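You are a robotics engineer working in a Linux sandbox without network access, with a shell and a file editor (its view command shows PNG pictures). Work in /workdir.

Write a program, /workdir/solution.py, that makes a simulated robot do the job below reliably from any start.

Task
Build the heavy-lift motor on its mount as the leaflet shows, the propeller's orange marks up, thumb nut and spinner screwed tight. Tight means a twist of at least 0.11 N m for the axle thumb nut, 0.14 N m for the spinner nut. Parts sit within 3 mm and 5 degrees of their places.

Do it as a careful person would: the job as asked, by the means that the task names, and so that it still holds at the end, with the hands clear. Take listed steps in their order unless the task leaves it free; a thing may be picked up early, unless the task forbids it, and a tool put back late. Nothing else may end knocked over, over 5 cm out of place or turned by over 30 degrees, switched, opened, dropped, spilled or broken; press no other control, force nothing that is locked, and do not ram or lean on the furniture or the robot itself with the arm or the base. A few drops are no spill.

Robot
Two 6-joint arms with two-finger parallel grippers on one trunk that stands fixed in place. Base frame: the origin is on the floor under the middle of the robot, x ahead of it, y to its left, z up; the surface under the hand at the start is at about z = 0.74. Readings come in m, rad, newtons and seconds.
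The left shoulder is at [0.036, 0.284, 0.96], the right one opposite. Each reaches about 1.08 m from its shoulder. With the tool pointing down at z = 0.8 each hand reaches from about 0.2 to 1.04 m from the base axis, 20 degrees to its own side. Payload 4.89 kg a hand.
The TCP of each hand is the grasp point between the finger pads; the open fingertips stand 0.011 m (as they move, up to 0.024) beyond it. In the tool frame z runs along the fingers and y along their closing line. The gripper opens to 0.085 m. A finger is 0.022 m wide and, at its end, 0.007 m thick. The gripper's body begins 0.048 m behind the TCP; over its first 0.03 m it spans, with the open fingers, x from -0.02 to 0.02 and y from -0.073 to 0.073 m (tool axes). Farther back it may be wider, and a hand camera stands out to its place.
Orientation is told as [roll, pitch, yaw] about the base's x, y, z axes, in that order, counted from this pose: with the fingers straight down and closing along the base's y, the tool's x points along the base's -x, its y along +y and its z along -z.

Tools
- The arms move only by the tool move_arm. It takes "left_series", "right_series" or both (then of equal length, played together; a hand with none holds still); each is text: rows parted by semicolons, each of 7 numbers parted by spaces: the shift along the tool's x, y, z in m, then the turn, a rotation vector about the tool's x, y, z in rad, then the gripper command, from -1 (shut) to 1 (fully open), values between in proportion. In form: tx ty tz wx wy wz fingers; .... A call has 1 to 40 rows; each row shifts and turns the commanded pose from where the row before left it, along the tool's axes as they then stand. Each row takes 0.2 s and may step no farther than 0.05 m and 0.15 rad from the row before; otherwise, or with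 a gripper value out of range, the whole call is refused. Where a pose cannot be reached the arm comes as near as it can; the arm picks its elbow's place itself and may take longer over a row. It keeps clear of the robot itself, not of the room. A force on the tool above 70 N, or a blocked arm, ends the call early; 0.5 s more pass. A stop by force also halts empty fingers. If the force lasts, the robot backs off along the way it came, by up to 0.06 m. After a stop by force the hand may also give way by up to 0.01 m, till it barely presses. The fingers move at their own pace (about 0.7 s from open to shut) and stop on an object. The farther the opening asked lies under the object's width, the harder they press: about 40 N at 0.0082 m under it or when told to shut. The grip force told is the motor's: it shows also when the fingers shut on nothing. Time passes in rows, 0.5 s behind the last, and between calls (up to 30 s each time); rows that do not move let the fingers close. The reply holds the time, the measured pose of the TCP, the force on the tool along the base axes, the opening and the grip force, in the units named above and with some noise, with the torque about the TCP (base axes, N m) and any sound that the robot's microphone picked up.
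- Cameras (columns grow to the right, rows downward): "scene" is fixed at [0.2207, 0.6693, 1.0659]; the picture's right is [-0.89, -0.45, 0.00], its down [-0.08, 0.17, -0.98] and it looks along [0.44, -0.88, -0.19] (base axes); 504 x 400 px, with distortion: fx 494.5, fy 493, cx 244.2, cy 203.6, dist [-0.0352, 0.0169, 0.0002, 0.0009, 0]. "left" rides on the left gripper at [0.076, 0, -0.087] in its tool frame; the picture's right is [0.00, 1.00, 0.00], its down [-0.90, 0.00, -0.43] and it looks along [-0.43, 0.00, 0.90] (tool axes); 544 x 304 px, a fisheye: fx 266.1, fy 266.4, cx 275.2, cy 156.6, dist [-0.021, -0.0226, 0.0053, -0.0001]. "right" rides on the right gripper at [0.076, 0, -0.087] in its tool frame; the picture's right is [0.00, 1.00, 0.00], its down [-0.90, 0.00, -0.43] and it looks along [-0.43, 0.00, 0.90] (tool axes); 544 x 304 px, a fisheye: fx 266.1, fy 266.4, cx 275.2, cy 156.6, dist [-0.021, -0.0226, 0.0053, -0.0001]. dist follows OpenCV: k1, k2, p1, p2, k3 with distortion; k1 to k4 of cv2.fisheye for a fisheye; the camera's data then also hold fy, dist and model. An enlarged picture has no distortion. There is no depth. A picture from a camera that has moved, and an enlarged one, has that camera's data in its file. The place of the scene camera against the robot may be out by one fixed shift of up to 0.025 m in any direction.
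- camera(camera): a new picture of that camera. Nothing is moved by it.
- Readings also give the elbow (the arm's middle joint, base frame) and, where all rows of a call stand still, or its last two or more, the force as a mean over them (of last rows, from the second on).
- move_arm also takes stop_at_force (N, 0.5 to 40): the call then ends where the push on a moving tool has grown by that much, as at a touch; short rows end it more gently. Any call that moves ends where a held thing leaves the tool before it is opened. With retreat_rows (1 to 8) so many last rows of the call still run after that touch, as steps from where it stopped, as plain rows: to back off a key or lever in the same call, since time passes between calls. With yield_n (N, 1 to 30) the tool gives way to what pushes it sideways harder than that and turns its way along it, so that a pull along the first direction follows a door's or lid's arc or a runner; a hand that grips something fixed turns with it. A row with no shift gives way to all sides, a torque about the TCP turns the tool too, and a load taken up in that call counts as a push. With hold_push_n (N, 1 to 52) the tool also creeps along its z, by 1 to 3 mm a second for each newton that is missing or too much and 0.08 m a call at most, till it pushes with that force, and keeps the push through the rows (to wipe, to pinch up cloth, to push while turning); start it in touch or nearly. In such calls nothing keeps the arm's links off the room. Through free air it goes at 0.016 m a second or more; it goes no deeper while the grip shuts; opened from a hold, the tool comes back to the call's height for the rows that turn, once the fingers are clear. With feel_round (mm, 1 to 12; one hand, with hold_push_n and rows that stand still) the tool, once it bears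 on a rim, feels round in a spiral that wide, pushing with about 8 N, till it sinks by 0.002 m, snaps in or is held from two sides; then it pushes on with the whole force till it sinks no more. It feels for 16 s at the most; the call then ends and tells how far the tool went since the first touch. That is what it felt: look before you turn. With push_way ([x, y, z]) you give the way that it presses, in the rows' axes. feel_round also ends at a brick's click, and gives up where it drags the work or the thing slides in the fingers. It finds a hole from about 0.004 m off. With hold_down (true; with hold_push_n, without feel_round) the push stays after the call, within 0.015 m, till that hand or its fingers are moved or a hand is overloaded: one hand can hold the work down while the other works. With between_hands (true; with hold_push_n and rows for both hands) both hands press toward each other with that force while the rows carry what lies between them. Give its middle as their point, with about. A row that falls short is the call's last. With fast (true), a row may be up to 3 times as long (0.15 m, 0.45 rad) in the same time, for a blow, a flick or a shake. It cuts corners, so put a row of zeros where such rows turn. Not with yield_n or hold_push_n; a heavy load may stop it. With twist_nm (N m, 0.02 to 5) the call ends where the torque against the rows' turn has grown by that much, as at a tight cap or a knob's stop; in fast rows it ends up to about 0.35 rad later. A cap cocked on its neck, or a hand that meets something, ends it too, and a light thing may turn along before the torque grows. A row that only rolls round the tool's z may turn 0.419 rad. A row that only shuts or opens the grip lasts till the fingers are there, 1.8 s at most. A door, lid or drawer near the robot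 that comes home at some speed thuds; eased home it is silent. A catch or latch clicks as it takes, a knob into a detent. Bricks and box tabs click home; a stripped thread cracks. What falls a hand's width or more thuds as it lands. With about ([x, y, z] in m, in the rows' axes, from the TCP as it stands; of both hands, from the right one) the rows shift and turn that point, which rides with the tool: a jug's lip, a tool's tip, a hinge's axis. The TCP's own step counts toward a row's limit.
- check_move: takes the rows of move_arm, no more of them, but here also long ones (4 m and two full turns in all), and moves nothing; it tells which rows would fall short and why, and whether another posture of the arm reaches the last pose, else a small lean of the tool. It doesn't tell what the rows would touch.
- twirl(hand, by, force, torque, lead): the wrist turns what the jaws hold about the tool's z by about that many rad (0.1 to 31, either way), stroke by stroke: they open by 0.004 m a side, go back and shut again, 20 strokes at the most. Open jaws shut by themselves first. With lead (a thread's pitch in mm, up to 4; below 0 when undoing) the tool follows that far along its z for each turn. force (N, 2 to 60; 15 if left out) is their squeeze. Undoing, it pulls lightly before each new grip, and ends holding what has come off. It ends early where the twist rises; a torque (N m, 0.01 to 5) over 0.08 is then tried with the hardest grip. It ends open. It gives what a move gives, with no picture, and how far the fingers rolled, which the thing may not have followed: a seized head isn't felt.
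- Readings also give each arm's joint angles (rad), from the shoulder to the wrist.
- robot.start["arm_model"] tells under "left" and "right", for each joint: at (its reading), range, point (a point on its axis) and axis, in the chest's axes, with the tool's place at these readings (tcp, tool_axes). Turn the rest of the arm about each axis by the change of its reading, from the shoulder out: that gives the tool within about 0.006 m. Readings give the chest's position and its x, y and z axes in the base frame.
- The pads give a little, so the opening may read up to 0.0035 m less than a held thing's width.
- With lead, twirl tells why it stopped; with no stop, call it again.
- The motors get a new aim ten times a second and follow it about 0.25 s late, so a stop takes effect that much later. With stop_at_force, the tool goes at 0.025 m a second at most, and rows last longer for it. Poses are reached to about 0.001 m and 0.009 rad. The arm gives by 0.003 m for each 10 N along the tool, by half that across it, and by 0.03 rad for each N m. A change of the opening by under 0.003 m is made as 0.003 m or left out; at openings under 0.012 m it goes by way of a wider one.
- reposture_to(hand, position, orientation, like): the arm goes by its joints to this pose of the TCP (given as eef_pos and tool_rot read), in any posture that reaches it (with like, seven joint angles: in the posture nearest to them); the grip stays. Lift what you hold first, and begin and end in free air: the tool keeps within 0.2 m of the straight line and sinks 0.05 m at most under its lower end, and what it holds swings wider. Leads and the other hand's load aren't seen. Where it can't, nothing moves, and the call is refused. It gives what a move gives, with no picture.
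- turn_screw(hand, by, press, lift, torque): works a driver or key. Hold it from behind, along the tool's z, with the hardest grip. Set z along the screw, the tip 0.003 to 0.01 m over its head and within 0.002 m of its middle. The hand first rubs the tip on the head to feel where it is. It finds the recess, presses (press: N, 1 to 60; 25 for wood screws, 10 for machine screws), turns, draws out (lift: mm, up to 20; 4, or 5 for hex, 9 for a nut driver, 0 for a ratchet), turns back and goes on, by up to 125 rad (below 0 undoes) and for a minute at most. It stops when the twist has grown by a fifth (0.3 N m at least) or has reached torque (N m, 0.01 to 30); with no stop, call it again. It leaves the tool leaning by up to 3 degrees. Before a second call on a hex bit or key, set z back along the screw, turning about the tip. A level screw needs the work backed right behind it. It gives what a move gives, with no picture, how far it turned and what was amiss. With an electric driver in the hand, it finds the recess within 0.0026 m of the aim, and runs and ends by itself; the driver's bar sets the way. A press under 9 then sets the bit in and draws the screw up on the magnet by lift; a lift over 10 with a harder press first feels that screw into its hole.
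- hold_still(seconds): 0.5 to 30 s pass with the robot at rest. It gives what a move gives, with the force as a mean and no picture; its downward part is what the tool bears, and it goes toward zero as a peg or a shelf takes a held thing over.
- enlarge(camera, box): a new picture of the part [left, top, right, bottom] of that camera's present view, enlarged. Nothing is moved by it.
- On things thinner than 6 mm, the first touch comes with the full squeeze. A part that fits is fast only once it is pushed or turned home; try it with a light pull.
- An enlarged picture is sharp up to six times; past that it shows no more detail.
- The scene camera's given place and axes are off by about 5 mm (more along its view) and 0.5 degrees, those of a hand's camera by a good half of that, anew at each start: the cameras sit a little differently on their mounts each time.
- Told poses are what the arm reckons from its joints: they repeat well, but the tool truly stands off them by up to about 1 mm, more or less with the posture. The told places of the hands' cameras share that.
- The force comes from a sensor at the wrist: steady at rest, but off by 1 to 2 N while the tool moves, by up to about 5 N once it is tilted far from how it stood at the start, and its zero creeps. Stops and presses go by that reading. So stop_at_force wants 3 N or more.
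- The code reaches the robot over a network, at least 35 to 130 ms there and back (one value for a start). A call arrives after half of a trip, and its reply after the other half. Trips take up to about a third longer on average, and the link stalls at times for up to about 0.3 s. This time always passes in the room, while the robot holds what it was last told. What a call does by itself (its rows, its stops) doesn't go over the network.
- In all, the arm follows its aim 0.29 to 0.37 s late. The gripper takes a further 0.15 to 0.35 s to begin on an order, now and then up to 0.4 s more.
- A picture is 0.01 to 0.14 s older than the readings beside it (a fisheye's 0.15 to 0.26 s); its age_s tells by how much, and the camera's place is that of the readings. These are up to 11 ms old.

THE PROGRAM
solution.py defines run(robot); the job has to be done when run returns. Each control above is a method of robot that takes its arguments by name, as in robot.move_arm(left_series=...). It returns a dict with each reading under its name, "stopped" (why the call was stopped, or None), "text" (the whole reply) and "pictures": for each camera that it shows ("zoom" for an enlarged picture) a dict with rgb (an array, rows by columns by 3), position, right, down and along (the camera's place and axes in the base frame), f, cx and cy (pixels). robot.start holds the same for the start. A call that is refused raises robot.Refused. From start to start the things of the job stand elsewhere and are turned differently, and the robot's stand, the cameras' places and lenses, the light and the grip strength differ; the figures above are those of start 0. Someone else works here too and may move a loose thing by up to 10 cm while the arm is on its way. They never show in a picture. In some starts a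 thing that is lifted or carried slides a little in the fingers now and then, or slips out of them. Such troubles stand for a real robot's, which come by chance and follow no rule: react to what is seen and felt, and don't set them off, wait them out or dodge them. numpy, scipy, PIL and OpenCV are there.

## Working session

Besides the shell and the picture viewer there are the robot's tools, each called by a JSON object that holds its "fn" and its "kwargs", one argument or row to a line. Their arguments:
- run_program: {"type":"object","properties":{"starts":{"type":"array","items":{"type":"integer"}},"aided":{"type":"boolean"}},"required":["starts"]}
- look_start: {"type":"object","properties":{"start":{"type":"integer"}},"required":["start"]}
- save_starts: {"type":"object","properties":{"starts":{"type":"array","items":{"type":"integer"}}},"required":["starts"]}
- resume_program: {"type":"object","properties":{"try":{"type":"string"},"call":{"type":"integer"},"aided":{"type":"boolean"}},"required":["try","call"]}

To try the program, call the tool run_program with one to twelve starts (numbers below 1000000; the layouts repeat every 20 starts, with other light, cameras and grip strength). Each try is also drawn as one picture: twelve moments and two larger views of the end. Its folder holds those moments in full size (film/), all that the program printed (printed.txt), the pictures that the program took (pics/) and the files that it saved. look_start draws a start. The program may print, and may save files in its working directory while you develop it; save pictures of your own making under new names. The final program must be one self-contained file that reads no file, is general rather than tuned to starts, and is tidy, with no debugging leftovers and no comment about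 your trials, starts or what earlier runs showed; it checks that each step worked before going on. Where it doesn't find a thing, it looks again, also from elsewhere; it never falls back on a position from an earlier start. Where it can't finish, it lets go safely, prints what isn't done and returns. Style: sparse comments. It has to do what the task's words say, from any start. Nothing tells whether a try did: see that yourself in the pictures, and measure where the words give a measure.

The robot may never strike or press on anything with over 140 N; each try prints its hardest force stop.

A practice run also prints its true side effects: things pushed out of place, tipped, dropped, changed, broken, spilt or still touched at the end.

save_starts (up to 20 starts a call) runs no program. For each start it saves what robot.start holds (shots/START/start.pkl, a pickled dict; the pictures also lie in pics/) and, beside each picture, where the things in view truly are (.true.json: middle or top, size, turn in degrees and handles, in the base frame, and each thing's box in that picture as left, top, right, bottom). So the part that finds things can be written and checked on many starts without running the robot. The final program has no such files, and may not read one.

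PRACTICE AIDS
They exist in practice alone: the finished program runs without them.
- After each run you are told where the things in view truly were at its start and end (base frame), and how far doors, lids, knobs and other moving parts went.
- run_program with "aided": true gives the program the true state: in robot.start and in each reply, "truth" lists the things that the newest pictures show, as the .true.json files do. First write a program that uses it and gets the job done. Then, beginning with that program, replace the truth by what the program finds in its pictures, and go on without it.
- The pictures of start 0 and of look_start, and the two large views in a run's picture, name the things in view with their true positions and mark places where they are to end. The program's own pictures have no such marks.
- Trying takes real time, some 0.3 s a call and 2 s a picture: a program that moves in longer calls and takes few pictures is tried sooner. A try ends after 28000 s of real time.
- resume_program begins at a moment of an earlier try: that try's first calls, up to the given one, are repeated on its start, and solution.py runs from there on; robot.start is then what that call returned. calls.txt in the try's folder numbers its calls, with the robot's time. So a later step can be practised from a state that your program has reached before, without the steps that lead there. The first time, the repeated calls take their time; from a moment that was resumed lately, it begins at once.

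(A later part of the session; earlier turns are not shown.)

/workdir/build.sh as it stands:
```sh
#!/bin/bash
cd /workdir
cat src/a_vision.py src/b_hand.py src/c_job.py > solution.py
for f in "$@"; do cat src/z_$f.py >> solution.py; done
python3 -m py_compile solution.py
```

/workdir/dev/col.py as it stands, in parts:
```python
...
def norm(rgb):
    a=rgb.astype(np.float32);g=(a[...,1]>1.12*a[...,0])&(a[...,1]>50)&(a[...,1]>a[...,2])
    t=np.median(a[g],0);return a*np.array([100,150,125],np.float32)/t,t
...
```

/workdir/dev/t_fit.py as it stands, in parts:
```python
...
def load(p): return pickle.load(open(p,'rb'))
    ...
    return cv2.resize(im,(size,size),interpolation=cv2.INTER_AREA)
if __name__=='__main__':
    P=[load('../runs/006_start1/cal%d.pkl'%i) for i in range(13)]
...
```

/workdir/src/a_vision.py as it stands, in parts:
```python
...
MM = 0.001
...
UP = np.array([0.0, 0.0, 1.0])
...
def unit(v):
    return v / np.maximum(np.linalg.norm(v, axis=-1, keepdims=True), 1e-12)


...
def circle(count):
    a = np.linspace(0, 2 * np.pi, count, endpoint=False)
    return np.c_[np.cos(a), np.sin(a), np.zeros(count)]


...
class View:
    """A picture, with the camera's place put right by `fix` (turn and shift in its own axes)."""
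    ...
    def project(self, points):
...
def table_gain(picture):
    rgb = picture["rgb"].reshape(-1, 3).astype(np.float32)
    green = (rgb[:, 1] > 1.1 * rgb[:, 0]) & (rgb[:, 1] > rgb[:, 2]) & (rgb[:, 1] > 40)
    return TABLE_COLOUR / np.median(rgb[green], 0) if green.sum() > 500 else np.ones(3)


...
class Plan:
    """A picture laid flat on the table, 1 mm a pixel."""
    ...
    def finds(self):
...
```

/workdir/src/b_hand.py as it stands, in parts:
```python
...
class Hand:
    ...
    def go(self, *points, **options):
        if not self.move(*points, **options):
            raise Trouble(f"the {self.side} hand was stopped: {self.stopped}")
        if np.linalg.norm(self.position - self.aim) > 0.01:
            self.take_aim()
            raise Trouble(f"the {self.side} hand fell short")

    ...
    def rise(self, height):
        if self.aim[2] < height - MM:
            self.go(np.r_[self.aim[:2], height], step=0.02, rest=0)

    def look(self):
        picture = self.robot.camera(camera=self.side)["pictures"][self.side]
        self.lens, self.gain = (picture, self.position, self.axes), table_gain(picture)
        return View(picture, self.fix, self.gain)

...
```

View /workdir/start0/pics/000_scene.png

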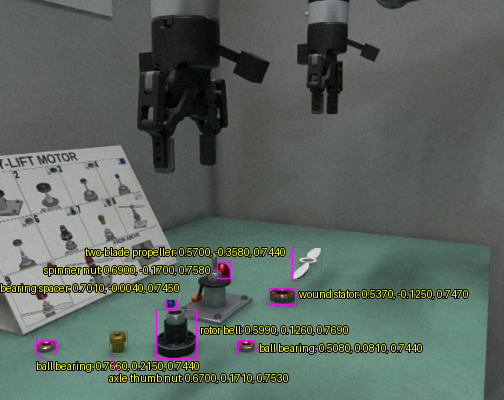

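```bash
cd /workdir && cat > src/z_survey.py <<'EOF'

import pickle
def run(robot):
    L,R=Hand(robot,'left'),Hand(robot,'right');out=[]
    for x in (0.40,0.64):
        for h,y in((L,0.19),(R,-0.27)) :
            h.rise(1.06)
        for h,y in((L,0.19),(R,-0.27)):
            h.go([x,y,1.06],angles=[0,0,0],gap=0,rest=2)
            v=h.look();out.append((h.side,v.picture,h.position,h.axes))
    pickle.dump(out,open('survey.pkl','wb'))
EOF
./build.sh survey
cd dev && cat > hand_v.py <<'EOF'
from t_fit import *
H=load('../runs/011_start4/hand.pkl');I=[]
for pic,pos,axes,gap in H:
    v=View(pic,np.zeros(6));d=pos-v.eye;d[2]=0;d=unit(d);u=np.cross(d,UP)
    s=2500
    a=np.arange(-0.12,0.12,1/s);z=np.arange(0.2,-0.04,-1/s);A,Z=np.meshgrid(a,z)
    X=pos+A.reshape(-1,1)*u+Z.reshape(-1,1)*UP
    uv=v.project(X).astype(np.float32).reshape(*A.shape,2)
    im=cv2.remap(cv2.convertScaleAbs(pic['rgb'][...,::-1],alpha=2.2),uv,None,cv2.INTER_CUBIC);ov=im.copy()
    for k in range(-40,200,20):
        y=int((0.2-k/1000)*s);cv2.line(ov,(0,y),(600,y),(0,255,255),1);cv2.putText(im,str(k),(2,y-2),0,.45,(0,0,255),1);cv2.putText(ov,str(k),(2,y-2),0,.45,(0,0,255),1)
    for k in range(-120,120,20):
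        x=int((k/1000+.12)*s);cv2.line(ov,(x,0),(x,600),(0,255,255),1);cv2.putText(im,str(k),(x+2,12),0,.45,(0,0,255),1);cv2.putText(ov,str(k),(x+2,12),0,.45,(0,0,255),1)
    I.append(cv2.addWeighted(im,.7,ov,.3,0)[:600,:600]);print(gap,u@axes,np.linalg.norm(pos-v.eye))
cv2.imwrite('v.png',np.vstack([np.hstack(I[:2]),np.hstack(I[2:])]))
EOF
python3 hand_v.py
```

```text
0.0379 [-0. -1.  0.] 0.49840635028057184
0.06 [-0. -1.  0.] 0.49840635028057184
0.0 [-0. -1.  0.] 0.49840635028057184
0.0379 [1. 0. 0.] 0.4984819154192056
```

{"fn": "run_program", "kwargs": {
  "starts": [10,11,12,13,14,15,16,17,18,19]
}}

```text
start 10: the program ran to its end; ended at 10 s after 8 calls; force stops 0; side effects: none; picture: runs/012_start10/film.png
truly, at the start (base frame, m): wound stator middle [0.433, 0.18, 0.747], turned -157.0 degrees; ball bearing middle [0.76, 0.22, 0.744], turned -82.0 degrees; bearing spacer middle [0.524, -0.097, 0.745], turned -170.0 degrees; ball bearing middle [0.545, 0.293, 0.744], turned 73.0 degrees; rotor bell middle [0.733, -0.144, 0.769], turned -7.0 degrees; two-blade propeller middle [0.741, -0.334, 0.744], turned -111.0 degrees; axle thumb nut middle [0.624, 0.081, 0.753], turned 91.0 degrees; spinner nut middle [0.571, -0.161, 0.758], turned -120.0 degrees
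truly, at the end (base frame, m): wound stator middle [0.433, 0.18, 0.747], turned -157.0 degrees; ball bearing middle [0.76, 0.22, 0.744], turned -82.0 degrees; bearing spacer middle [0.524, -0.097, 0.745], turned -170.0 degrees; ball bearing middle [0.545, 0.293, 0.744], turned 73.0 degrees; rotor bell middle [0.733, -0.144, 0.769], turned -7.0 degrees; two-blade propeller middle [0.741, -0.334, 0.744], turned -111.0 degrees; axle thumb nut middle [0.624, 0.081, 0.753], turned 91.0 degrees; spinner nut middle [0.571, -0.161, 0.758], turned -120.0 degrees; leaflet middle [0.92, -0.028, 0.873], turned -91.0 degrees

start 11: the program ran to its end; ended at 12 s after 9 calls; force stops 0; side effects: none; picture: runs/012_start11/film.png
truly, at the start (base frame, m): wound stator middle [0.619, 0.235, 0.747], turned -101.0 degrees; ball bearing middle [0.528, 0.14, 0.744], turned 9.0 degrees; bearing spacer middle [0.695, -0.005, 0.745], turned -29.0 degrees; ball bearing middle [0.749, 0.062, 0.744], turned -16.0 degrees; rotor bell middle [0.559, -0.078, 0.769], turned -18.0 degrees; two-blade propeller middle [0.674, -0.174, 0.744], turned 78.0 degrees; axle thumb nut middle [0.577, 0.138, 0.753], turned -105.0 degrees; spinner nut middle [0.54, 0.068, 0.758], turned 121.0 degrees
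truly, at the end (base frame, m): wound stator middle [0.619, 0.235, 0.747], turned -101.0 degrees; ball bearing middle [0.528, 0.14, 0.744], turned 9.0 degrees; bearing spacer middle [0.695, -0.005, 0.745], turned -29.0 degrees; ball bearing middle [0.749, 0.062, 0.744], turned -16.0 degrees; rotor bell middle [0.559, -0.078, 0.769], turned -18.0 degrees; two-blade propeller middle [0.674, -0.174, 0.744], turned 78.0 degrees; axle thumb nut middle [0.577, 0.138, 0.753], turned -105.0 degrees; spinner nut middle [0.54, 0.068, 0.758], turned 121.0 degrees; leaflet middle [0.929, 0.02, 0.873], turned -90.0 degrees

start 12: the program ran to its end; ended at 11 s after 9 calls; force stops 0; side effects: none; picture: runs/012_start12/film.png
truly, at the start (base frame, m): wound stator middle [0.627, -0.236, 0.747], turned -90.0 degrees; ball bearing middle [0.579, 0.101, 0.744], turned -32.0 degrees; bearing spacer middle [0.682, 0.014, 0.745], turned 14.0 degrees; ball bearing middle [0.666, 0.185, 0.744], turned 92.0 degrees; rotor bell middle [0.689, 0.085, 0.769], turned -170.0 degrees; two-blade propeller middle [0.636, -0.404, 0.744], turned -29.0 degrees; axle thumb nut middle [0.754, 0.071, 0.753], turned 100.0 degrees; spinner nut middle [0.739, -0.268, 0.758], turned 82.0 degrees
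truly, at the end (base frame, m): wound stator middle [0.627, -0.236, 0.747], turned -90.0 degrees; ball bearing middle [0.579, 0.101, 0.744], turned -32.0 degrees; bearing spacer middle [0.682, 0.014, 0.745], turned 14.0 degrees; ball bearing middle [0.666, 0.185, 0.744], turned 92.0 degrees; rotor bell middle [0.689, 0.085, 0.769], turned -170.0 degrees; two-blade propeller middle [0.636, -0.404, 0.744], turned -29.0 degrees; axle thumb nut middle [0.754, 0.071, 0.753], turned 100.0 degrees; spinner nut middle [0.739, -0.268, 0.758], turned 82.0 degrees; leaflet middle [0.921, -0.059, 0.873], turned -92.0 degrees

start 13: the program ran to its end; ended at 10 s after 8 calls; force stops 0; side effects: none; picture: runs/012_start13/film.png
truly, at the start (base frame, m): wound stator middle [0.543, -0.021, 0.747], turned 35.0 degrees; ball bearing middle [0.706, 0.087, 0.744], turned -160.0 degrees; bearing spacer middle [0.473, 0.031, 0.745], turned 3.0 degrees; ball bearing middle [0.632, 0.103, 0.744], turned 33.0 degrees; rotor bell middle [0.46, -0.199, 0.769], turned -101.0 degrees; two-blade propeller middle [0.657, -0.252, 0.744], turned -147.0 degrees; axle thumb nut middle [0.668, 0.164, 0.753], turned -170.0 degrees; spinner nut middle [0.784, -0.435, 0.758], turned -63.0 degrees
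truly, at the end (base frame, m): wound stator middle [0.543, -0.021, 0.747], turned 35.0 degrees; ball bearing middle [0.706, 0.087, 0.744], turned -160.0 degrees; bearing spacer middle [0.473, 0.031, 0.745], turned 3.0 degrees; ball bearing middle [0.632, 0.103, 0.744], turned 33.0 degrees; rotor bell middle [0.46, -0.199, 0.769], turned -101.0 degrees; two-blade propeller middle [0.657, -0.252, 0.744], turned -147.0 degrees; axle thumb nut middle [0.668, 0.164, 0.753], turned -170.0 degrees; spinner nut middle [0.784, -0.435, 0.758], turned -63.0 degrees; leaflet middle [0.917, -0.119, 0.873], turned -86.0 degrees

start 14: the program ran to its end; ended at 11 s after 9 calls; force stops 0; side effects: none; picture: runs/012_start14/film.png
truly, at the start (base frame, m): wound stator middle [0.659, -0.176, 0.747], turned -89.0 degrees; ball bearing middle [0.602, -0.005, 0.744], turned -127.0 degrees; bearing spacer middle [0.7, -0.005, 0.745], turned 85.0 degrees; ball bearing middle [0.659, 0.184, 0.744], turned -23.0 degrees; rotor bell middle [0.508, -0.257, 0.769], turned 14.0 degrees; two-blade propeller middle [0.678, -0.457, 0.744], turned 129.0 degrees; axle thumb nut middle [0.764, -0.038, 0.753], turned 66.0 degrees; spinner nut middle [0.753, -0.245, 0.758], turned -87.0 degrees
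truly, at the end (base frame, m): wound stator middle [0.659, -0.176, 0.747], turned -89.0 degrees; ball bearing middle [0.602, -0.005, 0.744], turned -127.0 degrees; bearing spacer middle [0.7, -0.005, 0.745], turned 85.0 degrees; ball bearing middle [0.659, 0.184, 0.744], turned -23.0 degrees; rotor bell middle [0.508, -0.257, 0.769], turned 14.0 degrees; two-blade propeller middle [0.678, -0.457, 0.744], turned 129.0 degrees; axle thumb nut middle [0.764, -0.038, 0.753], turned 66.0 degrees; spinner nut middle [0.753, -0.245, 0.758], turned -87.0 degrees; leaflet middle [0.968, -0.121, 0.873], turned -87.0 degrees

start 15: the program ran to its end; ended at 12 s after 9 calls; force stops 0; side effects: none; picture: runs/012_start15/film.png
truly, at the start (base frame, m): wound stator middle [0.499, 0.179, 0.747], turned 178.0 degrees; ball bearing middle [0.59, 0.284, 0.744], turned 83.0 degrees; bearing spacer middle [0.663, 0.157, 0.745], turned 70.0 degrees; ball bearing middle [0.512, 0.079, 0.744], turned -41.0 degrees; rotor bell middle [0.659, -0.141, 0.769], turned 29.0 degrees; two-blade propeller middle [0.731, 0.131, 0.744], turned -86.0 degrees; axle thumb nut middle [0.577, 0.16, 0.753], turned 108.0 degrees; spinner nut middle [0.536, -0.035, 0.758], turned 152.0 degrees; leaflet middle [0.926, 0.092, 0.873], turned -88.0 degrees
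truly, at the end (base frame, m): wound stator middle [0.499, 0.179, 0.747], turned 178.0 degrees; ball bearing middle [0.59, 0.284, 0.744], turned 83.0 degrees; bearing spacer middle [0.663, 0.157, 0.745], turned 70.0 degrees; ball bearing middle [0.512, 0.079, 0.744], turned -41.0 degrees; rotor bell middle [0.659, -0.141, 0.769], turned 29.0 degrees; two-blade propeller middle [0.731, 0.131, 0.744], turned -86.0 degrees; axle thumb nut middle [0.577, 0.16, 0.753], turned 108.0 degrees; spinner nut middle [0.536, -0.035, 0.758], turned 152.0 degrees; leaflet middle [0.926, 0.092, 0.873], turned -88.0 degrees

start 16: the program ran to its end; ended at 12 s after 9 calls; force stops 0; side effects: none; picture: runs/012_start16/film.png
truly, at the start (base frame, m): wound stator middle [0.6, 0.28, 0.747], turned 156.0 degrees; ball bearing middle [0.746, 0.092, 0.744], turned -133.0 degrees; bearing spacer middle [0.736, 0.169, 0.745], turned -5.0 degrees; ball bearing middle [0.841, -0.144, 0.744], turned -108.0 degrees; rotor bell middle [0.654, -0.263, 0.769], turned -167.0 degrees; two-blade propeller middle [0.731, -0.079, 0.744], turned -98.0 degrees; axle thumb nut middle [0.776, 0.27, 0.753], turned 9.0 degrees; spinner nut middle [0.548, 0.02, 0.758], turned 5.0 degrees
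truly, at the end (base frame, m): wound stator middle [0.6, 0.28, 0.747], turned 156.0 degrees; ball bearing middle [0.746, 0.092, 0.744], turned -133.0 degrees; bearing spacer middle [0.736, 0.169, 0.745], turned -5.0 degrees; ball bearing middle [0.841, -0.144, 0.744], turned -108.0 degrees; rotor bell middle [0.654, -0.263, 0.769], turned -167.0 degrees; two-blade propeller middle [0.731, -0.079, 0.744], turned -98.0 degrees; axle thumb nut middle [0.776, 0.27, 0.753], turned 9.0 degrees; spinner nut middle [0.548, 0.02, 0.758], turned 5.0 degrees; leaflet middle [0.976, 0.053, 0.873], turned -90.0 degrees

start 17: the program ran to its end; ended at 10 s after 8 calls; force stops 0; side effects: none; picture: runs/012_start17/film.png
truly, at the start (base frame, m): wound stator middle [0.828, -0.186, 0.747], turned 20.0 degrees; ball bearing middle [0.821, 0.199, 0.744], turned -56.0 degrees; bearing spacer middle [0.711, 0.055, 0.745], turned 45.0 degrees; ball bearing middle [0.571, -0.064, 0.744], turned -49.0 degrees; rotor bell middle [0.745, -0.283, 0.769], turned 85.0 degrees; two-blade propeller middle [0.724, -0.466, 0.744], turned 163.0 degrees; axle thumb nut middle [0.667, 0.07, 0.753], turned 37.0 degrees; spinner nut middle [0.697, -0.172, 0.758], turned -145.0 degrees
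truly, at the end (base frame, m): wound stator middle [0.828, -0.186, 0.747], turned 20.0 degrees; ball bearing middle [0.821, 0.199, 0.744], turned -56.0 degrees; bearing spacer middle [0.711, 0.055, 0.745], turned 45.0 degrees; ball bearing middle [0.571, -0.064, 0.744], turned -49.0 degrees; rotor bell middle [0.745, -0.283, 0.769], turned 85.0 degrees; two-blade propeller middle [0.724, -0.466, 0.744], turned 163.0 degrees; axle thumb nut middle [0.667, 0.07, 0.753], turned 37.0 degrees; spinner nut middle [0.697, -0.172, 0.758], turned -145.0 degrees

start 18: the program ran to its end; ended at 12 s after 10 calls; force stops 0; side effects: none; picture: runs/012_start18/film.png
truly, at the start (base frame, m): wound stator middle [0.582, -0.004, 0.747], turned 102.0 degrees; ball bearing middle [0.436, 0.118, 0.744], turned -48.0 degrees; bearing spacer middle [0.828, -0.07, 0.745], turned -33.0 degrees; ball bearing middle [0.706, 0.235, 0.744], turned 8.0 degrees; rotor bell middle [0.624, -0.179, 0.769], turned -5.0 degrees; two-blade propeller middle [0.569, -0.466, 0.744], turned 1.0 degrees; axle thumb nut middle [0.692, -0.235, 0.753], turned 139.0 degrees; spinner nut middle [0.798, -0.156, 0.758], turned 168.0 degrees
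truly, at the end (base frame, m): wound stator middle [0.582, -0.004, 0.747], turned 102.0 degrees; ball bearing middle [0.436, 0.118, 0.744], turned -48.0 degrees; bearing spacer middle [0.828, -0.07, 0.745], turned -33.0 degrees; ball bearing middle [0.706, 0.235, 0.744], turned 8.0 degrees; rotor bell middle [0.624, -0.179, 0.769], turned -5.0 degrees; two-blade propeller middle [0.569, -0.466, 0.744], turned 1.0 degrees; axle thumb nut middle [0.692, -0.235, 0.753], turned 139.0 degrees; spinner nut middle [0.798, -0.156, 0.758], turned 168.0 degrees; leaflet middle [0.958, -0.015, 0.873], turned -90.0 degrees

start 19: the program ran to its end; ended at 12 s after 9 calls; force stops 0; side effects: none; picture: runs/012_start19/film.png
truly, at the start (base frame, m): wound stator middle [0.725, 0.179, 0.747], turned 155.0 degrees; ball bearing middle [0.683, 0.348, 0.744], turned 169.0 degrees; bearing spacer middle [0.513, 0.142, 0.745], turned 92.0 degrees; ball bearing middle [0.469, 0.217, 0.744], turned 166.0 degrees; rotor bell middle [0.511, -0.055, 0.769], turned 54.0 degrees; two-blade propeller middle [0.687, -0.356, 0.744], turned 57.0 degrees; axle thumb nut middle [0.699, 0.259, 0.753], turned 16.0 degrees; spinner nut middle [0.617, 0.111, 0.758], turned -59.0 degrees
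truly, at the end (base frame, m): wound stator middle [0.725, 0.179, 0.747], turned 155.0 degrees; ball bearing middle [0.683, 0.348, 0.744], turned 169.0 degrees; bearing spacer middle [0.513, 0.142, 0.745], turned 92.0 degrees; ball bearing middle [0.469, 0.217, 0.744], turned 166.0 degrees; rotor bell middle [0.511, -0.055, 0.769], turned 54.0 degrees; two-blade propeller middle [0.687, -0.356, 0.744], turned 57.0 degrees; axle thumb nut middle [0.699, 0.259, 0.753], turned 16.0 degrees; spinner nut middle [0.617, 0.111, 0.758], turned -59.0 degrees; leaflet middle [0.972, 0.072, 0.873], turned -91.0 degrees
```

View /workdir/dev/v.png

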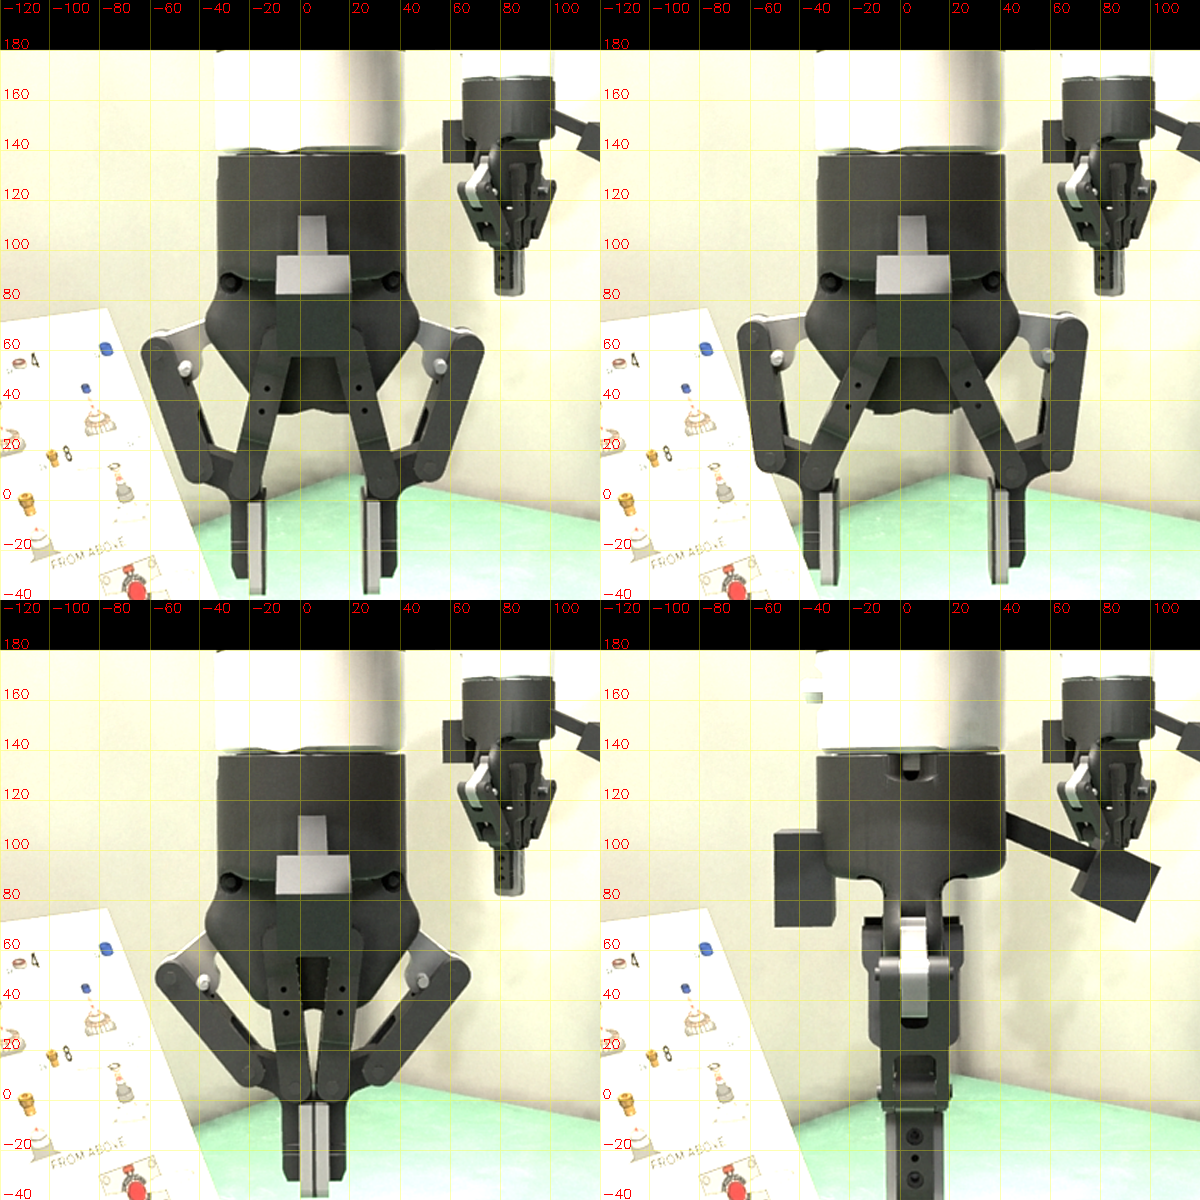

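```bash
cd /workdir
cd dev && cat > t_plan.py <<'EOF'
from t_fit import *
import json,glob
KIND={'wound stator':'stator','ball bearing':'bearing','bearing spacer':'spacer','rotor bell':'bell','two-blade propeller':'propeller','axle thumb nut':'nut','spinner nut':'spinner','leaflet':'leaflet'}
def truth(n):
    T={}
    for c in('scene','left','right'):
        for t in json.load(open(f'../shots/{n}/pics/000_{c}.true.json'))['things']: T[(t['name'],tuple(t['centre']))]=t
    return [(KIND[t['name']],np.array(t['centre'][:2]),t['yaw']) for t in T.values()]
def survey(n): return load(glob.glob(f'../runs/01[12]_start{n}/survey.pkl')[0])
if __name__=='__main__':
  for n in range(20):
    T=truth(n);I=[];cnt=[[] for t in T];false=[];mounts=[];t0=time.time()
    for side,pic,pos,axes in survey(n):
        v=View(pic,np.zeros(6),table_gain(pic));P=Plan(v,(0.65,-0.05));F=P.finds()
        im=(P.rgb[...,::-1]*P.seen[...,None]).clip(0,255).astype(np.uint8).copy()
        for f in F:
            q=((f.xy-P.corner)/MM).astype(int);cv2.circle(im,(q[1],q[0]),30,(255,0,255),2);cv2.putText(im,f.kind,(q[1]+20,q[0]),0,.9,(0,255,255),2)
            if f.kind=='mount': mounts.append(np.round(f.xy*1000).astype(int).tolist());continue
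            d=[np.linalg.norm(t[1]-f.xy)+(t[0]!=f.kind) for t in T];i=int(np.argmin(d))
            if d[i]<0.025: cnt[i].append(int(d[i]*1000))
            else: false.append((f.kind,np.round(f.xy,3).tolist()))
        I.append(cv2.resize(im,(600,600),interpolation=cv2.INTER_AREA))
    cv2.imwrite(f'/tmp/plan{n}.png',np.vstack([np.hstack(I[:2]),np.hstack(I[2:])]))
    print(n,' '.join(f'{t[0][:4]}{c}' for t,c in zip(T,cnt) if t[0]!='leaflet').replace(', ',','),'FALSE',false,'M',len(mounts),np.ptp(mounts,axis=0) if mounts else '','%.1fs'%(time.time()-t0))
EOF
python3 t_plan.py
```

```text
0 stat[3,7,1,6] bear[1,13] spac[10,1,8] bear[2,12,11] bell[2] prop[4,4,3] nut[14,2,10] spin[1,0,7] FALSE [('bell', [0.586, 0.101]), ('bell', [0.598, 0.099])] M 2 [7 8] 1.5s
1 stat[6,6] bear[6,5,5] spac[5,4,2] bear[5,6,5,6] bell[3] prop[] nut[2] spin[4,7,3,6] FALSE [] M 4 [3 5] 1.8s
2 stat[9,1,11,2] bear[7,2] spac[6,2] bear[6,1,7,1] bell[7,7] prop[12,2] nut[9,1] spin[8,3] FALSE [] M 4 [4 5] 1.8s
3 stat[0,4,0] bear[1,4,0] spac[3,0] bear[3,0,4,1] bell[8] prop[2,9,1] nut[2,0,3,2] spin[4,1,4,1] FALSE [] M 2 [4 6] 1.4s
4 stat[3,1,3] bear[2,1,3] spac[4,1] bear[4,2,1,2] bell[18,9] prop[4,3] nut[7,1,3,5] spin[2,4] FALSE [] M 2 [3 1] 1.4s
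5 stat[0,2,0] bear[1,4,0,3] spac[1,3] bear[1,3] bell[17,9,15] prop[3,2] nut[0,3,1,1] spin[2,5] FALSE [] M 4 [ 2 10] 1.6s
6 stat[3,14] bear[13,2,13] spac[3,7,1,6] bear[3,9,1,9] bell[15,7] prop[1,6] nut[2,9] spin[5,4,4] FALSE [] M 0  1.6s
7 stat[6,5,1] bear[7,4,5,3] spac[6,1,5,2] bear[6,1] bell[14,3] prop[6,2] nut[5,5] spin[6] FALSE [('propeller', [0.219, 0.042])] M 2 [4 4] 1.6s
8 stat[3,4] bear[5,2,5] spac[5] bear[4,5] bell[20,9] prop[4,4] nut[3,5] spin[8,6,4] FALSE [] M 1 [0 0] 1.9s
9 stat[4,4] bear[4,4,3,3] spac[2,4,2,4] bear[4,4,4,4] bell[8] prop[12,5] nut[7,5] spin[3,5] FALSE [] M 0  1.8s
10 stat[3,4] bear[3,4] spac[2,1,3,4] bear[3,4,3] bell[13,7] prop[5,3] nut[1,3,3,5] spin[3,3,1,3] FALSE [] M 2 [2 2] 1.7s
11 stat[6,6,5] bear[5,5,4] spac[3,5,6,3] bear[5,3] bell[17,13,9,3] prop[5,6,3] nut[7,6] spin[7,2,7,2] FALSE [('bell', [0.634, 0.01])] M 4 [10  4] 2.5s
12 stat[5,6,5] bear[1,13,2,11] spac[4,12,2,9] bear[16,1,13] bell[4] prop[7,3] nut[3,9] spin[4,6] FALSE [('bell', [0.684, 0.059])] M 4 [ 7 13] 2.4s
13 stat[2,0,2,2] bear[1,1,1] spac[2,1,2] bear[1,1,1,2] bell[13,4] prop[2,0] nut[1,2,2] spin[1,3] FALSE [] M 4 [3 3] 2.0s
14 stat[1,2,4] bear[1,10,0,5] spac[12,2,7] bear[15,1,10] bell[11] prop[4,6] nut[3,6] spin[0,7] FALSE [] M 2 [6 7] 1.6s
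15 stat[4,0] bear[4,2,4] spac[1,4,1] bear[5,1,2] bell[19,17,18,6] prop[8,5,1] nut[0,5,0] spin[8,3,7,4] FALSE [] M 3 [ 3 10] 2.3s
16 stat[1,10,0] bear[1,8] spac[9,1,8] bear[2,8] bell[14,16,10] prop[1,8] nut[2,7] spin[3,10,2,8] FALSE [] M 2 [8 7] 2.4s
17 stat[2] bear[4] spac[2,2] bear[0,3,3,2] bell[16,4] prop[1] nut[2,2,4,2] spin[4,2] FALSE [] M 2 [ 3 11] 2.5s
18 stat[5,6,5,5] bear[5,6] spac[4,6] bear[10,7,9] bell[15,11,5] prop[6] nut[3,4,2] spin[2,7] FALSE [] M 1 [0 0] 2.6s
19 stat[2,2] bear[4,4,3] spac[2,2,0] bear[2,2] bell[6,8,7] prop[6,5] nut[3,1,2] spin[4,0,3] FALSE [] M 2 [2 8] 1.9s
```

View /tmp/plan6.png

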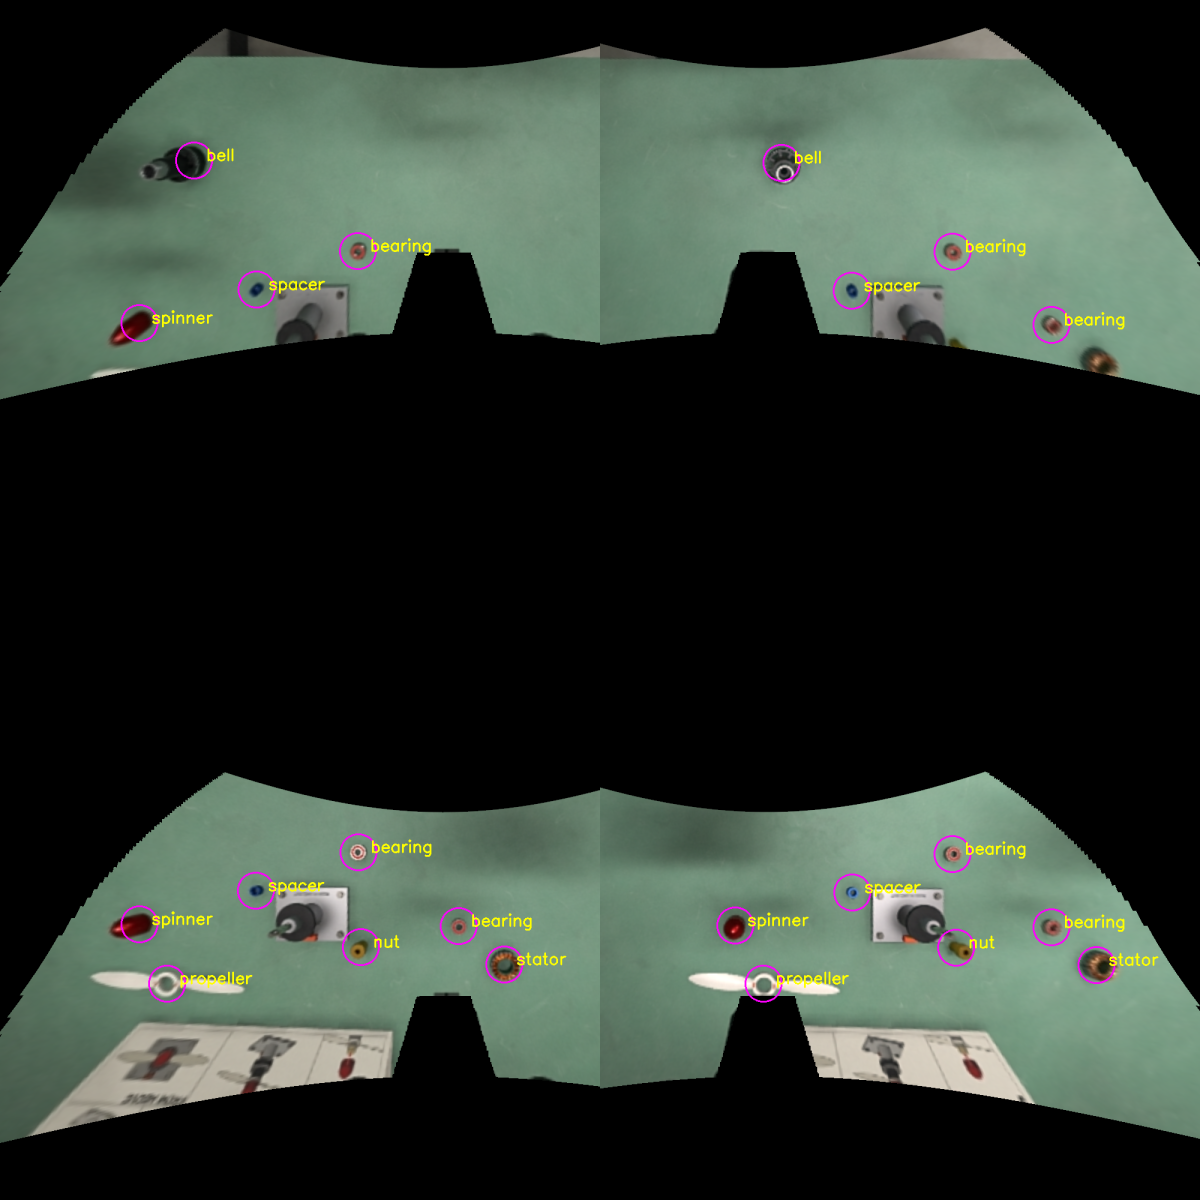

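View /tmp/plan1.png

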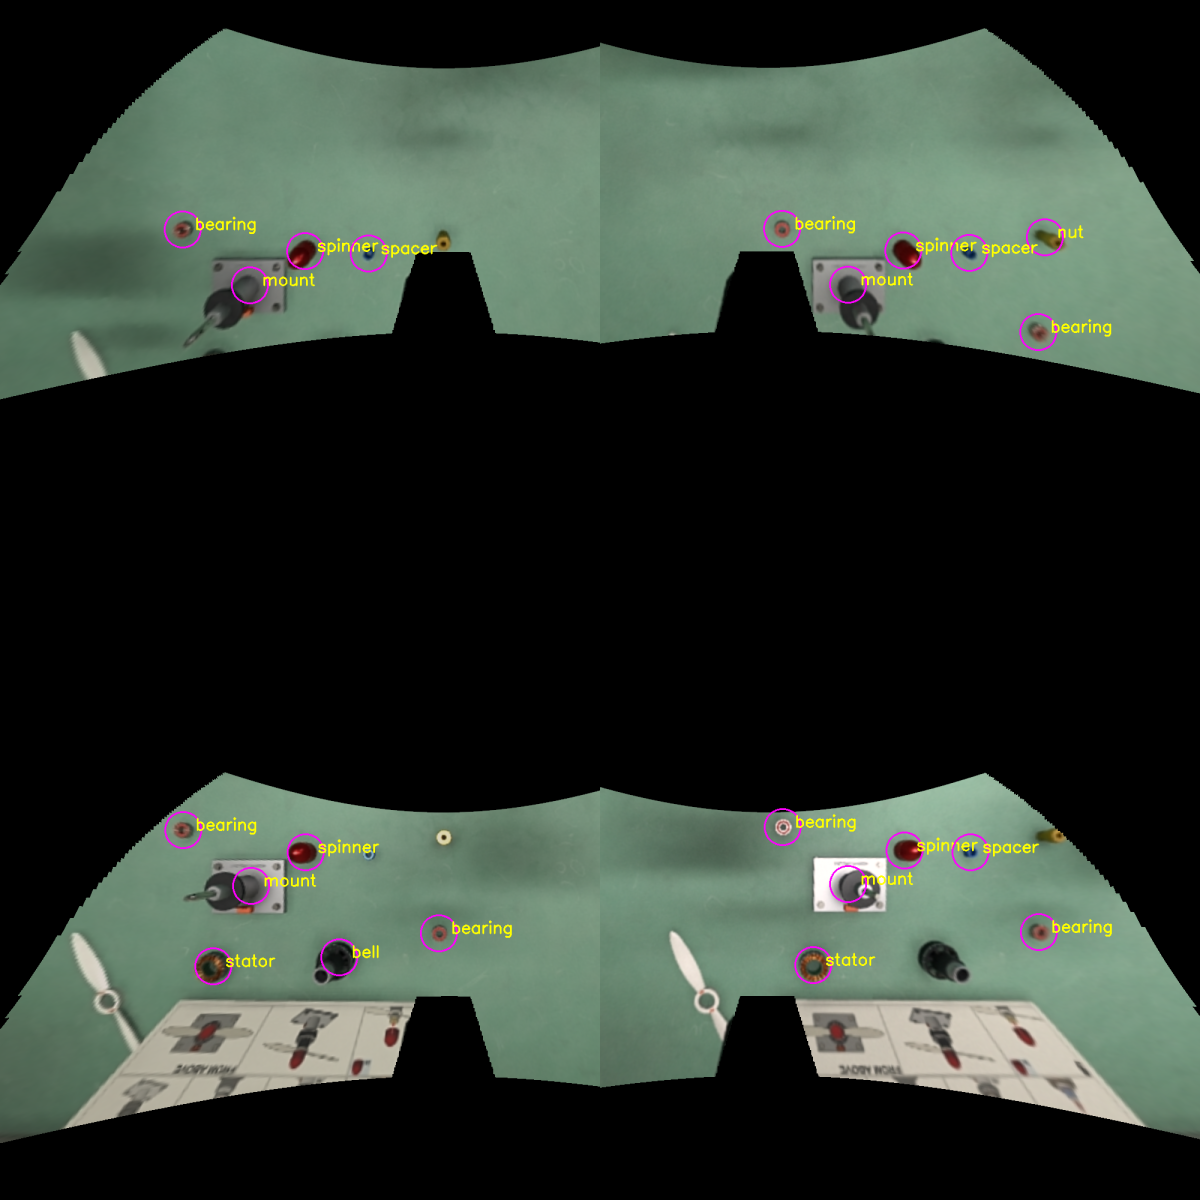

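```bash
cd /workdir && tail -n 42 runs/007_start1/solution.py | cut -c1-220; echo ------; tail -n 32 runs/009_start1/solution.py | cut -c1-220; echo -----; grep -n -i "twirl" runs/009_start1/calls.txt runs/007_start1/calls.txt | cut -c1-300 | head; python3 - <<'EOF'
import pickle
s=pickle.load(open('/workdir/shots/1/start.pkl','rb'));print(s['arm_model']['left']); print([k for k in s])
EOF
```

```text
def G(w): return w/0.085*2-1
def run(robot):
    L=Arm(robot,'left');R=Arm(robot,'right')
    T={}
    for t in robot.start['truth']: T.setdefault(t['name'],[]).append(t)
    L.go([0.45,0.55,1.1])
    M=np.array([0.62491,-0.13036])
    def show(tag,r,a=R):
        print(tag,r['time'],r['right_eef_pos'],r['right_tool_rot'],r['right_force'],r['right_torque'],r['right_finger_gap'],r['right_grip_force'],r['stopped'])
    def fine(p):
        p=np.array(p)
        R.go(p)
        for i in range(4):
            e=p-np.array(R.last['right_eef_pos'])
            if np.linalg.norm(e)<0.0004:break
            R.go(R.p+e*0.7)
    def put(t,w,zg,zseat,zstart,yaw=0,yaw2=0,force=6):
        c=t['centre'];z=0.74+zg+tip(w)
        R.go([R.p[0],R.p[1],0.93],still=0)
        R.go([c[0],c[1],0.93],[0,0,yaw],g=G(w+0.014),still=0)
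        fine([c[0],c[1],z+0.03]);fine([c[0],c[1],z])
        r=R.go(R.p,g=-1,still=3);show('grip '+t['name'],r);z=r['right_eef_pos'][2]
        R.go([c[0],c[1],0.93],still=0)
        R.go([*M,0.93],[0,0,yaw2],still=0)
        fine([*M,z+zstart+0.004])
        zoom(robot,R,[*M,0.74+zstart+0.008],0.035,'held_%d'%R.last['time'])
        r=R.go([R.p[0],R.p[1],z+zseat-0.003],step=0.002,still=0,stop_at_force=force);R.last=r
        r=robot.hold_still(seconds=0.5);show('seat %.1f'%((r['right_eef_pos'][2]-z)*1000),r);R.last=r;R.sync()
        return z
    def leave(w):
        R.go(R.p,g=G(w+0.01),still=2)
        r=R.go([R.p[0],R.p[1],0.93]);print([(t['name'],t['centre'],t['foot_top_z'],t['tilt']) for t in robot.camera(camera='right')['truth'] if abs(t['centre'][0]-M[0])+abs(t['centre'][1]-M[1])<0.03])
        zoom(robot,R,[*M,0.82],0.04,'put_%d'%R.last['time'])
    put(T['wound stator'][0],.048,.002,.053,.105,1.0);leave(.048)
    put(T['ball bearing'][0],.026,.001,.0685,.105);leave(.026)
    put(T['bearing spacer'][0],.017,.001,.0765,.105);leave(.017)
    put(T['ball bearing'][1],.026,.001,.0865,.105);leave(.026)
    put(T['rotor bell'][0],.034,.024,.053,.105);leave(.034)
    put(T['axle thumb nut'][0],.023,.016,.094,.112,force=4)
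    r=robot.twirl(hand='right',by=31,force=15,torque=0.16,lead=1.25);print(r['text']);R.last=r;R.sync()
    r=robot.twirl(hand='right',by=31,force=15,torque=0.16,lead=1.25);print(r['text']);R.last=r;R.sync()
    leave(.023)
------
    h=c['f']*rad/np.linalg.norm(np.array(P)-c['position'])
    box=[int(max(0,u-h)),int(max(0,v-h)),int(min(544,u+h)),int(min(304,v+h))]
    p=robot.enlarge(camera=arm.side,box=box);print(name,box,p['text'])
    save(name,p['pictures']['zoom']);return p['pictures']['zoom']
def G(w): return w/0.085*2-1
def run(robot):
    robot.start['pictures']={**robot.camera(camera='right')['pictures'],**robot.camera(camera='left')['pictures']}
    L=Arm(robot,'left');R=Arm(robot,'right');R.g=-1
    M=np.array([0.62491,-0.13036])
    def show(tag,r):
        print(tag,r['time'],*[(r[s+'_eef_pos'],r[s+'_tool_rot'],r[s+'_force'],r[s+'_torque'],r[s+'_finger_gap'],r[s+'_grip_force']) for s in('left','right')],r['stopped'])
    def truth():
        print([(t['name'],t['centre'],t['foot_top_z'],t['yaw'],t['tilt']) for t in robot.camera(camera='right')['truth'] if t['name'][:4] in('roto','spin','two-')])
    rpy=[0,-1.10,0];z=rmat(rpy)[:,2]
    P=np.r_[M,0.805]-z*0.008
    show('a',L.go([0.42,0.1,1.0],[0,-0.5,0]))
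    show('b',L.go(P-z*0.09+[0,0,0.06],rpy))
    show('c',L.go(P-z*0.07))
    r=L.go(P,step=0.005,stop_at_force=6);show('d',r);print(r['text'])
    show('e',L.go(P,g=-1,still=3))
    save('side',robot.camera(camera='left')['pictures']['left'])
    save('scene',robot.enlarge(camera='scene',box=[190,150,330,290])['pictures']['zoom'])
    for i in range(3):
        r=robot.twirl(hand='right',by=25,force=15,torque=0.16,lead=1.5);show('tw',r);print(r['text'][r['text'].index('fingers rolled'):]);R.last=r;R.sync()
        truth()
        if r['stopped']:break
    save('side2',robot.camera(camera='left')['pictures']['left'])
    show('grip',R.go(R.p,g=-1,still=3))
    for i in range(14):
        r=R.send([[0,0,0,0,0,0.03,-1]]+[[0,0,0,0,0,0,-1]]*2);print(r['right_tool_rot'][2],r['right_torque'],r['left_torque'],r['text'][r['text'].index('chest axes')+60:])
        if abs(r['right_torque'][2])>0.45:break
    truth()
-----
runs/009_start1/calls.txt:142:142 251.1 s twirl
runs/009_start1/calls.txt:143:143 318.1 s twirl
runs/009_start1/calls.txt:196:196 454.0 s twirl
runs/009_start1/calls.txt:198:198 476.6 s twirl
runs/007_start1/calls.txt:142:142 251.1 s twirl
runs/007_start1/calls.txt:143:143 318.1 s twirl
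{'at': [0.19652, 0.02688, 0.0, 1.5886, 1.61565, 1.56992, 0.19792], 'range': [[-2.96706, 2.96706], [-1.65806, 1.95477], [0.0, 0.0], [0.03491, 2.86234], [-1.15192, 4.76475], [-2.96706, 2.96706], [-3.05433, 3.05433]], 'point': [[0.06, 0.42, 0.0], [0.033, 0.2847, 0.0], [0.033, 0.2847, 0.0], [0.0699, 0.4109, 0.4248], [0.4539, 0.3344, 0.4073], [0.4291, 0.2099, 0.4073], [0.5272, 0.1902, 0.3073]], 'axis': [[0.0, 0.0, -1.0], [0.1953, 0.9807, 0.0], [0.0, 0.0, 0.0], [0.1953, 0.9807, 0.0], [-0.1953, -0.9807, 0.0], [0.9807, -0.1953, 0.0001], [0.0001, 0.0009, 1.0]], 'slides': [False, False, False, False, False, False, False], 'tcp': [0.5272, 0.1901, 0.1653], 'tool_axes': [[-1.0, -0.0013, 0.0001], [-0.0013, 1.0, -0.0009], [-0.0001, -0.0009, -1.0]]}
['stopped', 'text', 'time', 'left_eef_pos', 'left_tool_rot', 'left_force', 'left_torque', 'left_finger_gap', 'left_grip_force', 'left_joint angles', 'left_elbow', 'right_eef_pos', 'right_tool_rot', 'right_force', 'right_torque', 'right_finger_gap', 'right_grip_force', 'right_joint angles', 'right_elbow', 'chest position', 'chest axes', 'pictures', 'arm_model']
```

```bash
cd /workdir && cut -c1-420 runs/009_start1/printed.txt | tail -n 60
```

```text
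a 378.0 ([0.4196, 0.0999, 1.0001], [0.002, -0.504, 0.0], [-0.5, -1.3, -0.9], [0.13, -0.15, 0.14], 0.0851, 0.1) ([0.6251, -0.1303, 0.8785], [0.005, -0.005, 0.0], [-0.1, 2.0, 0.0], [-0.25, 0.01, 0.0], 0.0348, 21.1) None
b 380.3 ([0.5368, -0.13, 0.9098], [-0.002, -1.096, 0.0], [0.0, -2.8, -2.1], [0.19, -0.31, 0.46], 0.0851, 0.1) ([0.6251, -0.1305, 0.8785], [0.007, -0.006, 0.0], [-0.5, 2.2, -0.2], [-0.26, -0.09, -0.02], 0.0348, 21.4) None
c 381.5 ([0.5549, -0.1302, 0.8408], [-0.004, -1.098, 0.0], [-0.8, -3.5, -2.4], [0.23, -0.42, 0.54], 0.0851, 0.1) ([0.625, -0.1305, 0.8785], [0.005, -0.005, 0.0], [-0.9, 2.4, -0.1], [-0.29, -0.07, -0.01], 0.0348, 21.1) None
d 385.2 ([0.6177, -0.1305, 0.8094], [-0.004, -1.098, 0.0], [-0.5, -4.0, -1.9], [0.24, -0.32, 0.58], 0.0851, 0.0) ([0.625, -0.1305, 0.8785], [0.005, -0.005, 0.0], [-0.2, 1.9, 0.0], [-0.23, 0.0, -0.01], 0.0348, 20.7) None
time: 385.2
left_eef_pos: [0.6177, -0.1305, 0.8094]
left_tool_rot: [-0.004, -1.098, 0.0]
left_force: [-0.5, -4.0, -1.9]
left_torque: [0.24, -0.32, 0.58]
left_finger_gap: 0.0851
left_grip_force: 0.0
left_joint angles: [0.806, 1.047, 0.0, 1.539, 3.524, 2.265, 0.442]
left_elbow: [0.31, 0.1501, 1.1721]
right_eef_pos: [0.625, -0.1305, 0.8785]
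right_tool_rot: [0.005, -0.005, 0.0]
right_force: [-0.2, 1.9, 0.0]
right_torque: [-0.23, 0.0, -0.01]
right_finger_gap: 0.0348
right_grip_force: 20.7
right_joint angles: [0.26, 0.473, 0.0, 1.689, 2.169, 1.567, 0.258]
right_elbow: [0.245, -0.364, 1.3382]
left joints allow a turn about the tool's z of: [3.491, -2.618]
chest position: [0.0, -0.0, 0.9601]
chest axes: [[1.0, 0.0, 0.0], [0.0, 1.0, 0.0], [0.0, 0.0, 1.0]]
e 387.2 ([0.6176, -0.13, 0.8096], [0.0, -1.098, -0.002], [-0.8, -3.6, -1.6], [0.25, -0.31, 0.59], 0.0568, 21.1) ([0.6251, -0.1306, 0.8788], [0.003, -0.007, 0.0], [0.2, 0.9, 0.2], [-0.29, -0.05, -0.01], 0.0348, 20.6) None
tw 454.0 ([0.6176, -0.1301, 0.8096], [0.0, -1.098, -0.002], [-0.3, -4.0, -1.7], [0.25, -0.32, 0.6], 0.0568, 20.3) ([0.6248, -0.1306, 0.8754], [0.007, -0.005, -2.442], [-0.8, 1.5, 0.3], [-0.2, -0.13, 0.0], 0.0519, 0.0) None
fingers rolled: 18.151
strokes: 7
[('rotor bell', [0.625, -0.13, 0.822], [0.794, 0.851], 73.0, 0), ('two-blade propeller', [0.625, -0.13, 0.841], [0.837, 0.845], -91.0, 0), ('spinner nut', [0.625, -0.13, 0.864], [0.845, 0.882], -6.0, 0)]
tw 476.6 ([0.6176, -0.1301, 0.8096], [0.0, -1.098, -0.002], [-0.2, -4.0, -1.8], [0.26, -0.34, 0.6], 0.0568, 20.7) ([0.6247, -0.1303, 0.8755], [-0.01, 0.0, 0.194], [0.2, 1.6, 0.0], [-0.19, 0.03, 0.0], 0.0519, 0.0) the twist at the wrist rose to the torque asked for
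fingers rolled: 0.332
strokes: 2
stopped: the twist at the wrist rose to the torque asked for
[('rotor bell', [0.625, -0.13, 0.822], [0.793, 0.851], 73.0, 0), ('two-blade propeller', [0.625, -0.13, 0.841], [0.837, 0.845], -91.0, 0), ('spinner nut', [0.626, -0.13, 0.864], [0.845, 0.882], -40.0, 0)]
grip 478.8 ([0.6176, -0.13, 0.8096], [0.0, -1.098, -0.002], [-0.4, -3.6, -2.6], [0.24, -0.44, 0.58], 0.0568, 20.9) ([0.6247, -0.1305, 0.8756], [-0.01, -0.002, 0.194], [-0.4, 1.9, 0.4], [-0.25, -0.03, -0.01], 0.0348, 21.2) None
0.172 [-0.22, 0.0, 0.23] [0.27, -0.42, 0.41] 0]]
0.147 [-0.18, -0.16, 0.25] [0.25, -0.36, 0.38] 0]]
0.115 [-0.1, 0.0, 0.26] [0.27, -0.32, 0.39] 0]]
0.085 [-0.17, -0.02, 0.25] [0.25, -0.37, 0.35] 0]]
0.059 [-0.24, -0.01, 0.32] [0.25, -0.38, 0.3] 0]]
0.021 [-0.12, 0.0, 0.25] [0.23, -0.38, 0.34] 0]]
-0.009 [-0.16, 0.03, 0.24] [0.21, -0.4, 0.34] 0]]
-0.038 [-0.07, -0.07, 0.21] [0.23, -0.38, 0.4] 0]]
-0.07 [-0.12, -0.03, 0.19] [0.22, -0.35, 0.4] 0]]
-0.094 [-0.12, -0.11, 0.18] [0.22, -0.4, 0.44] 0]]
-0.131 [-0.16, -0.07, 0.17] [0.18, -0.41, 0.38] 0]]
-0.16 [-0.08, -0.08, 0.12] [0.23, -0.33, 0.5] 0]]
-0.192 [-0.22, -0.04, 0.18] [0.19, -0.33, 0.36] 0]]
-0.216 [-0.2, 0.0, 0.26] [0.22, -0.37, 0.35] 0]]
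[('rotor bell', [0.625, -0.13, 0.822], [0.794, 0.851], 73.0, 0), ('two-blade propeller', [0.625, -0.13, 0.841], [0.837, 0.845], -91.0, 0), ('spinner nut', [0.626, -0.13, 0.864], [0.845, 0.882], -48.0, 0)]
```

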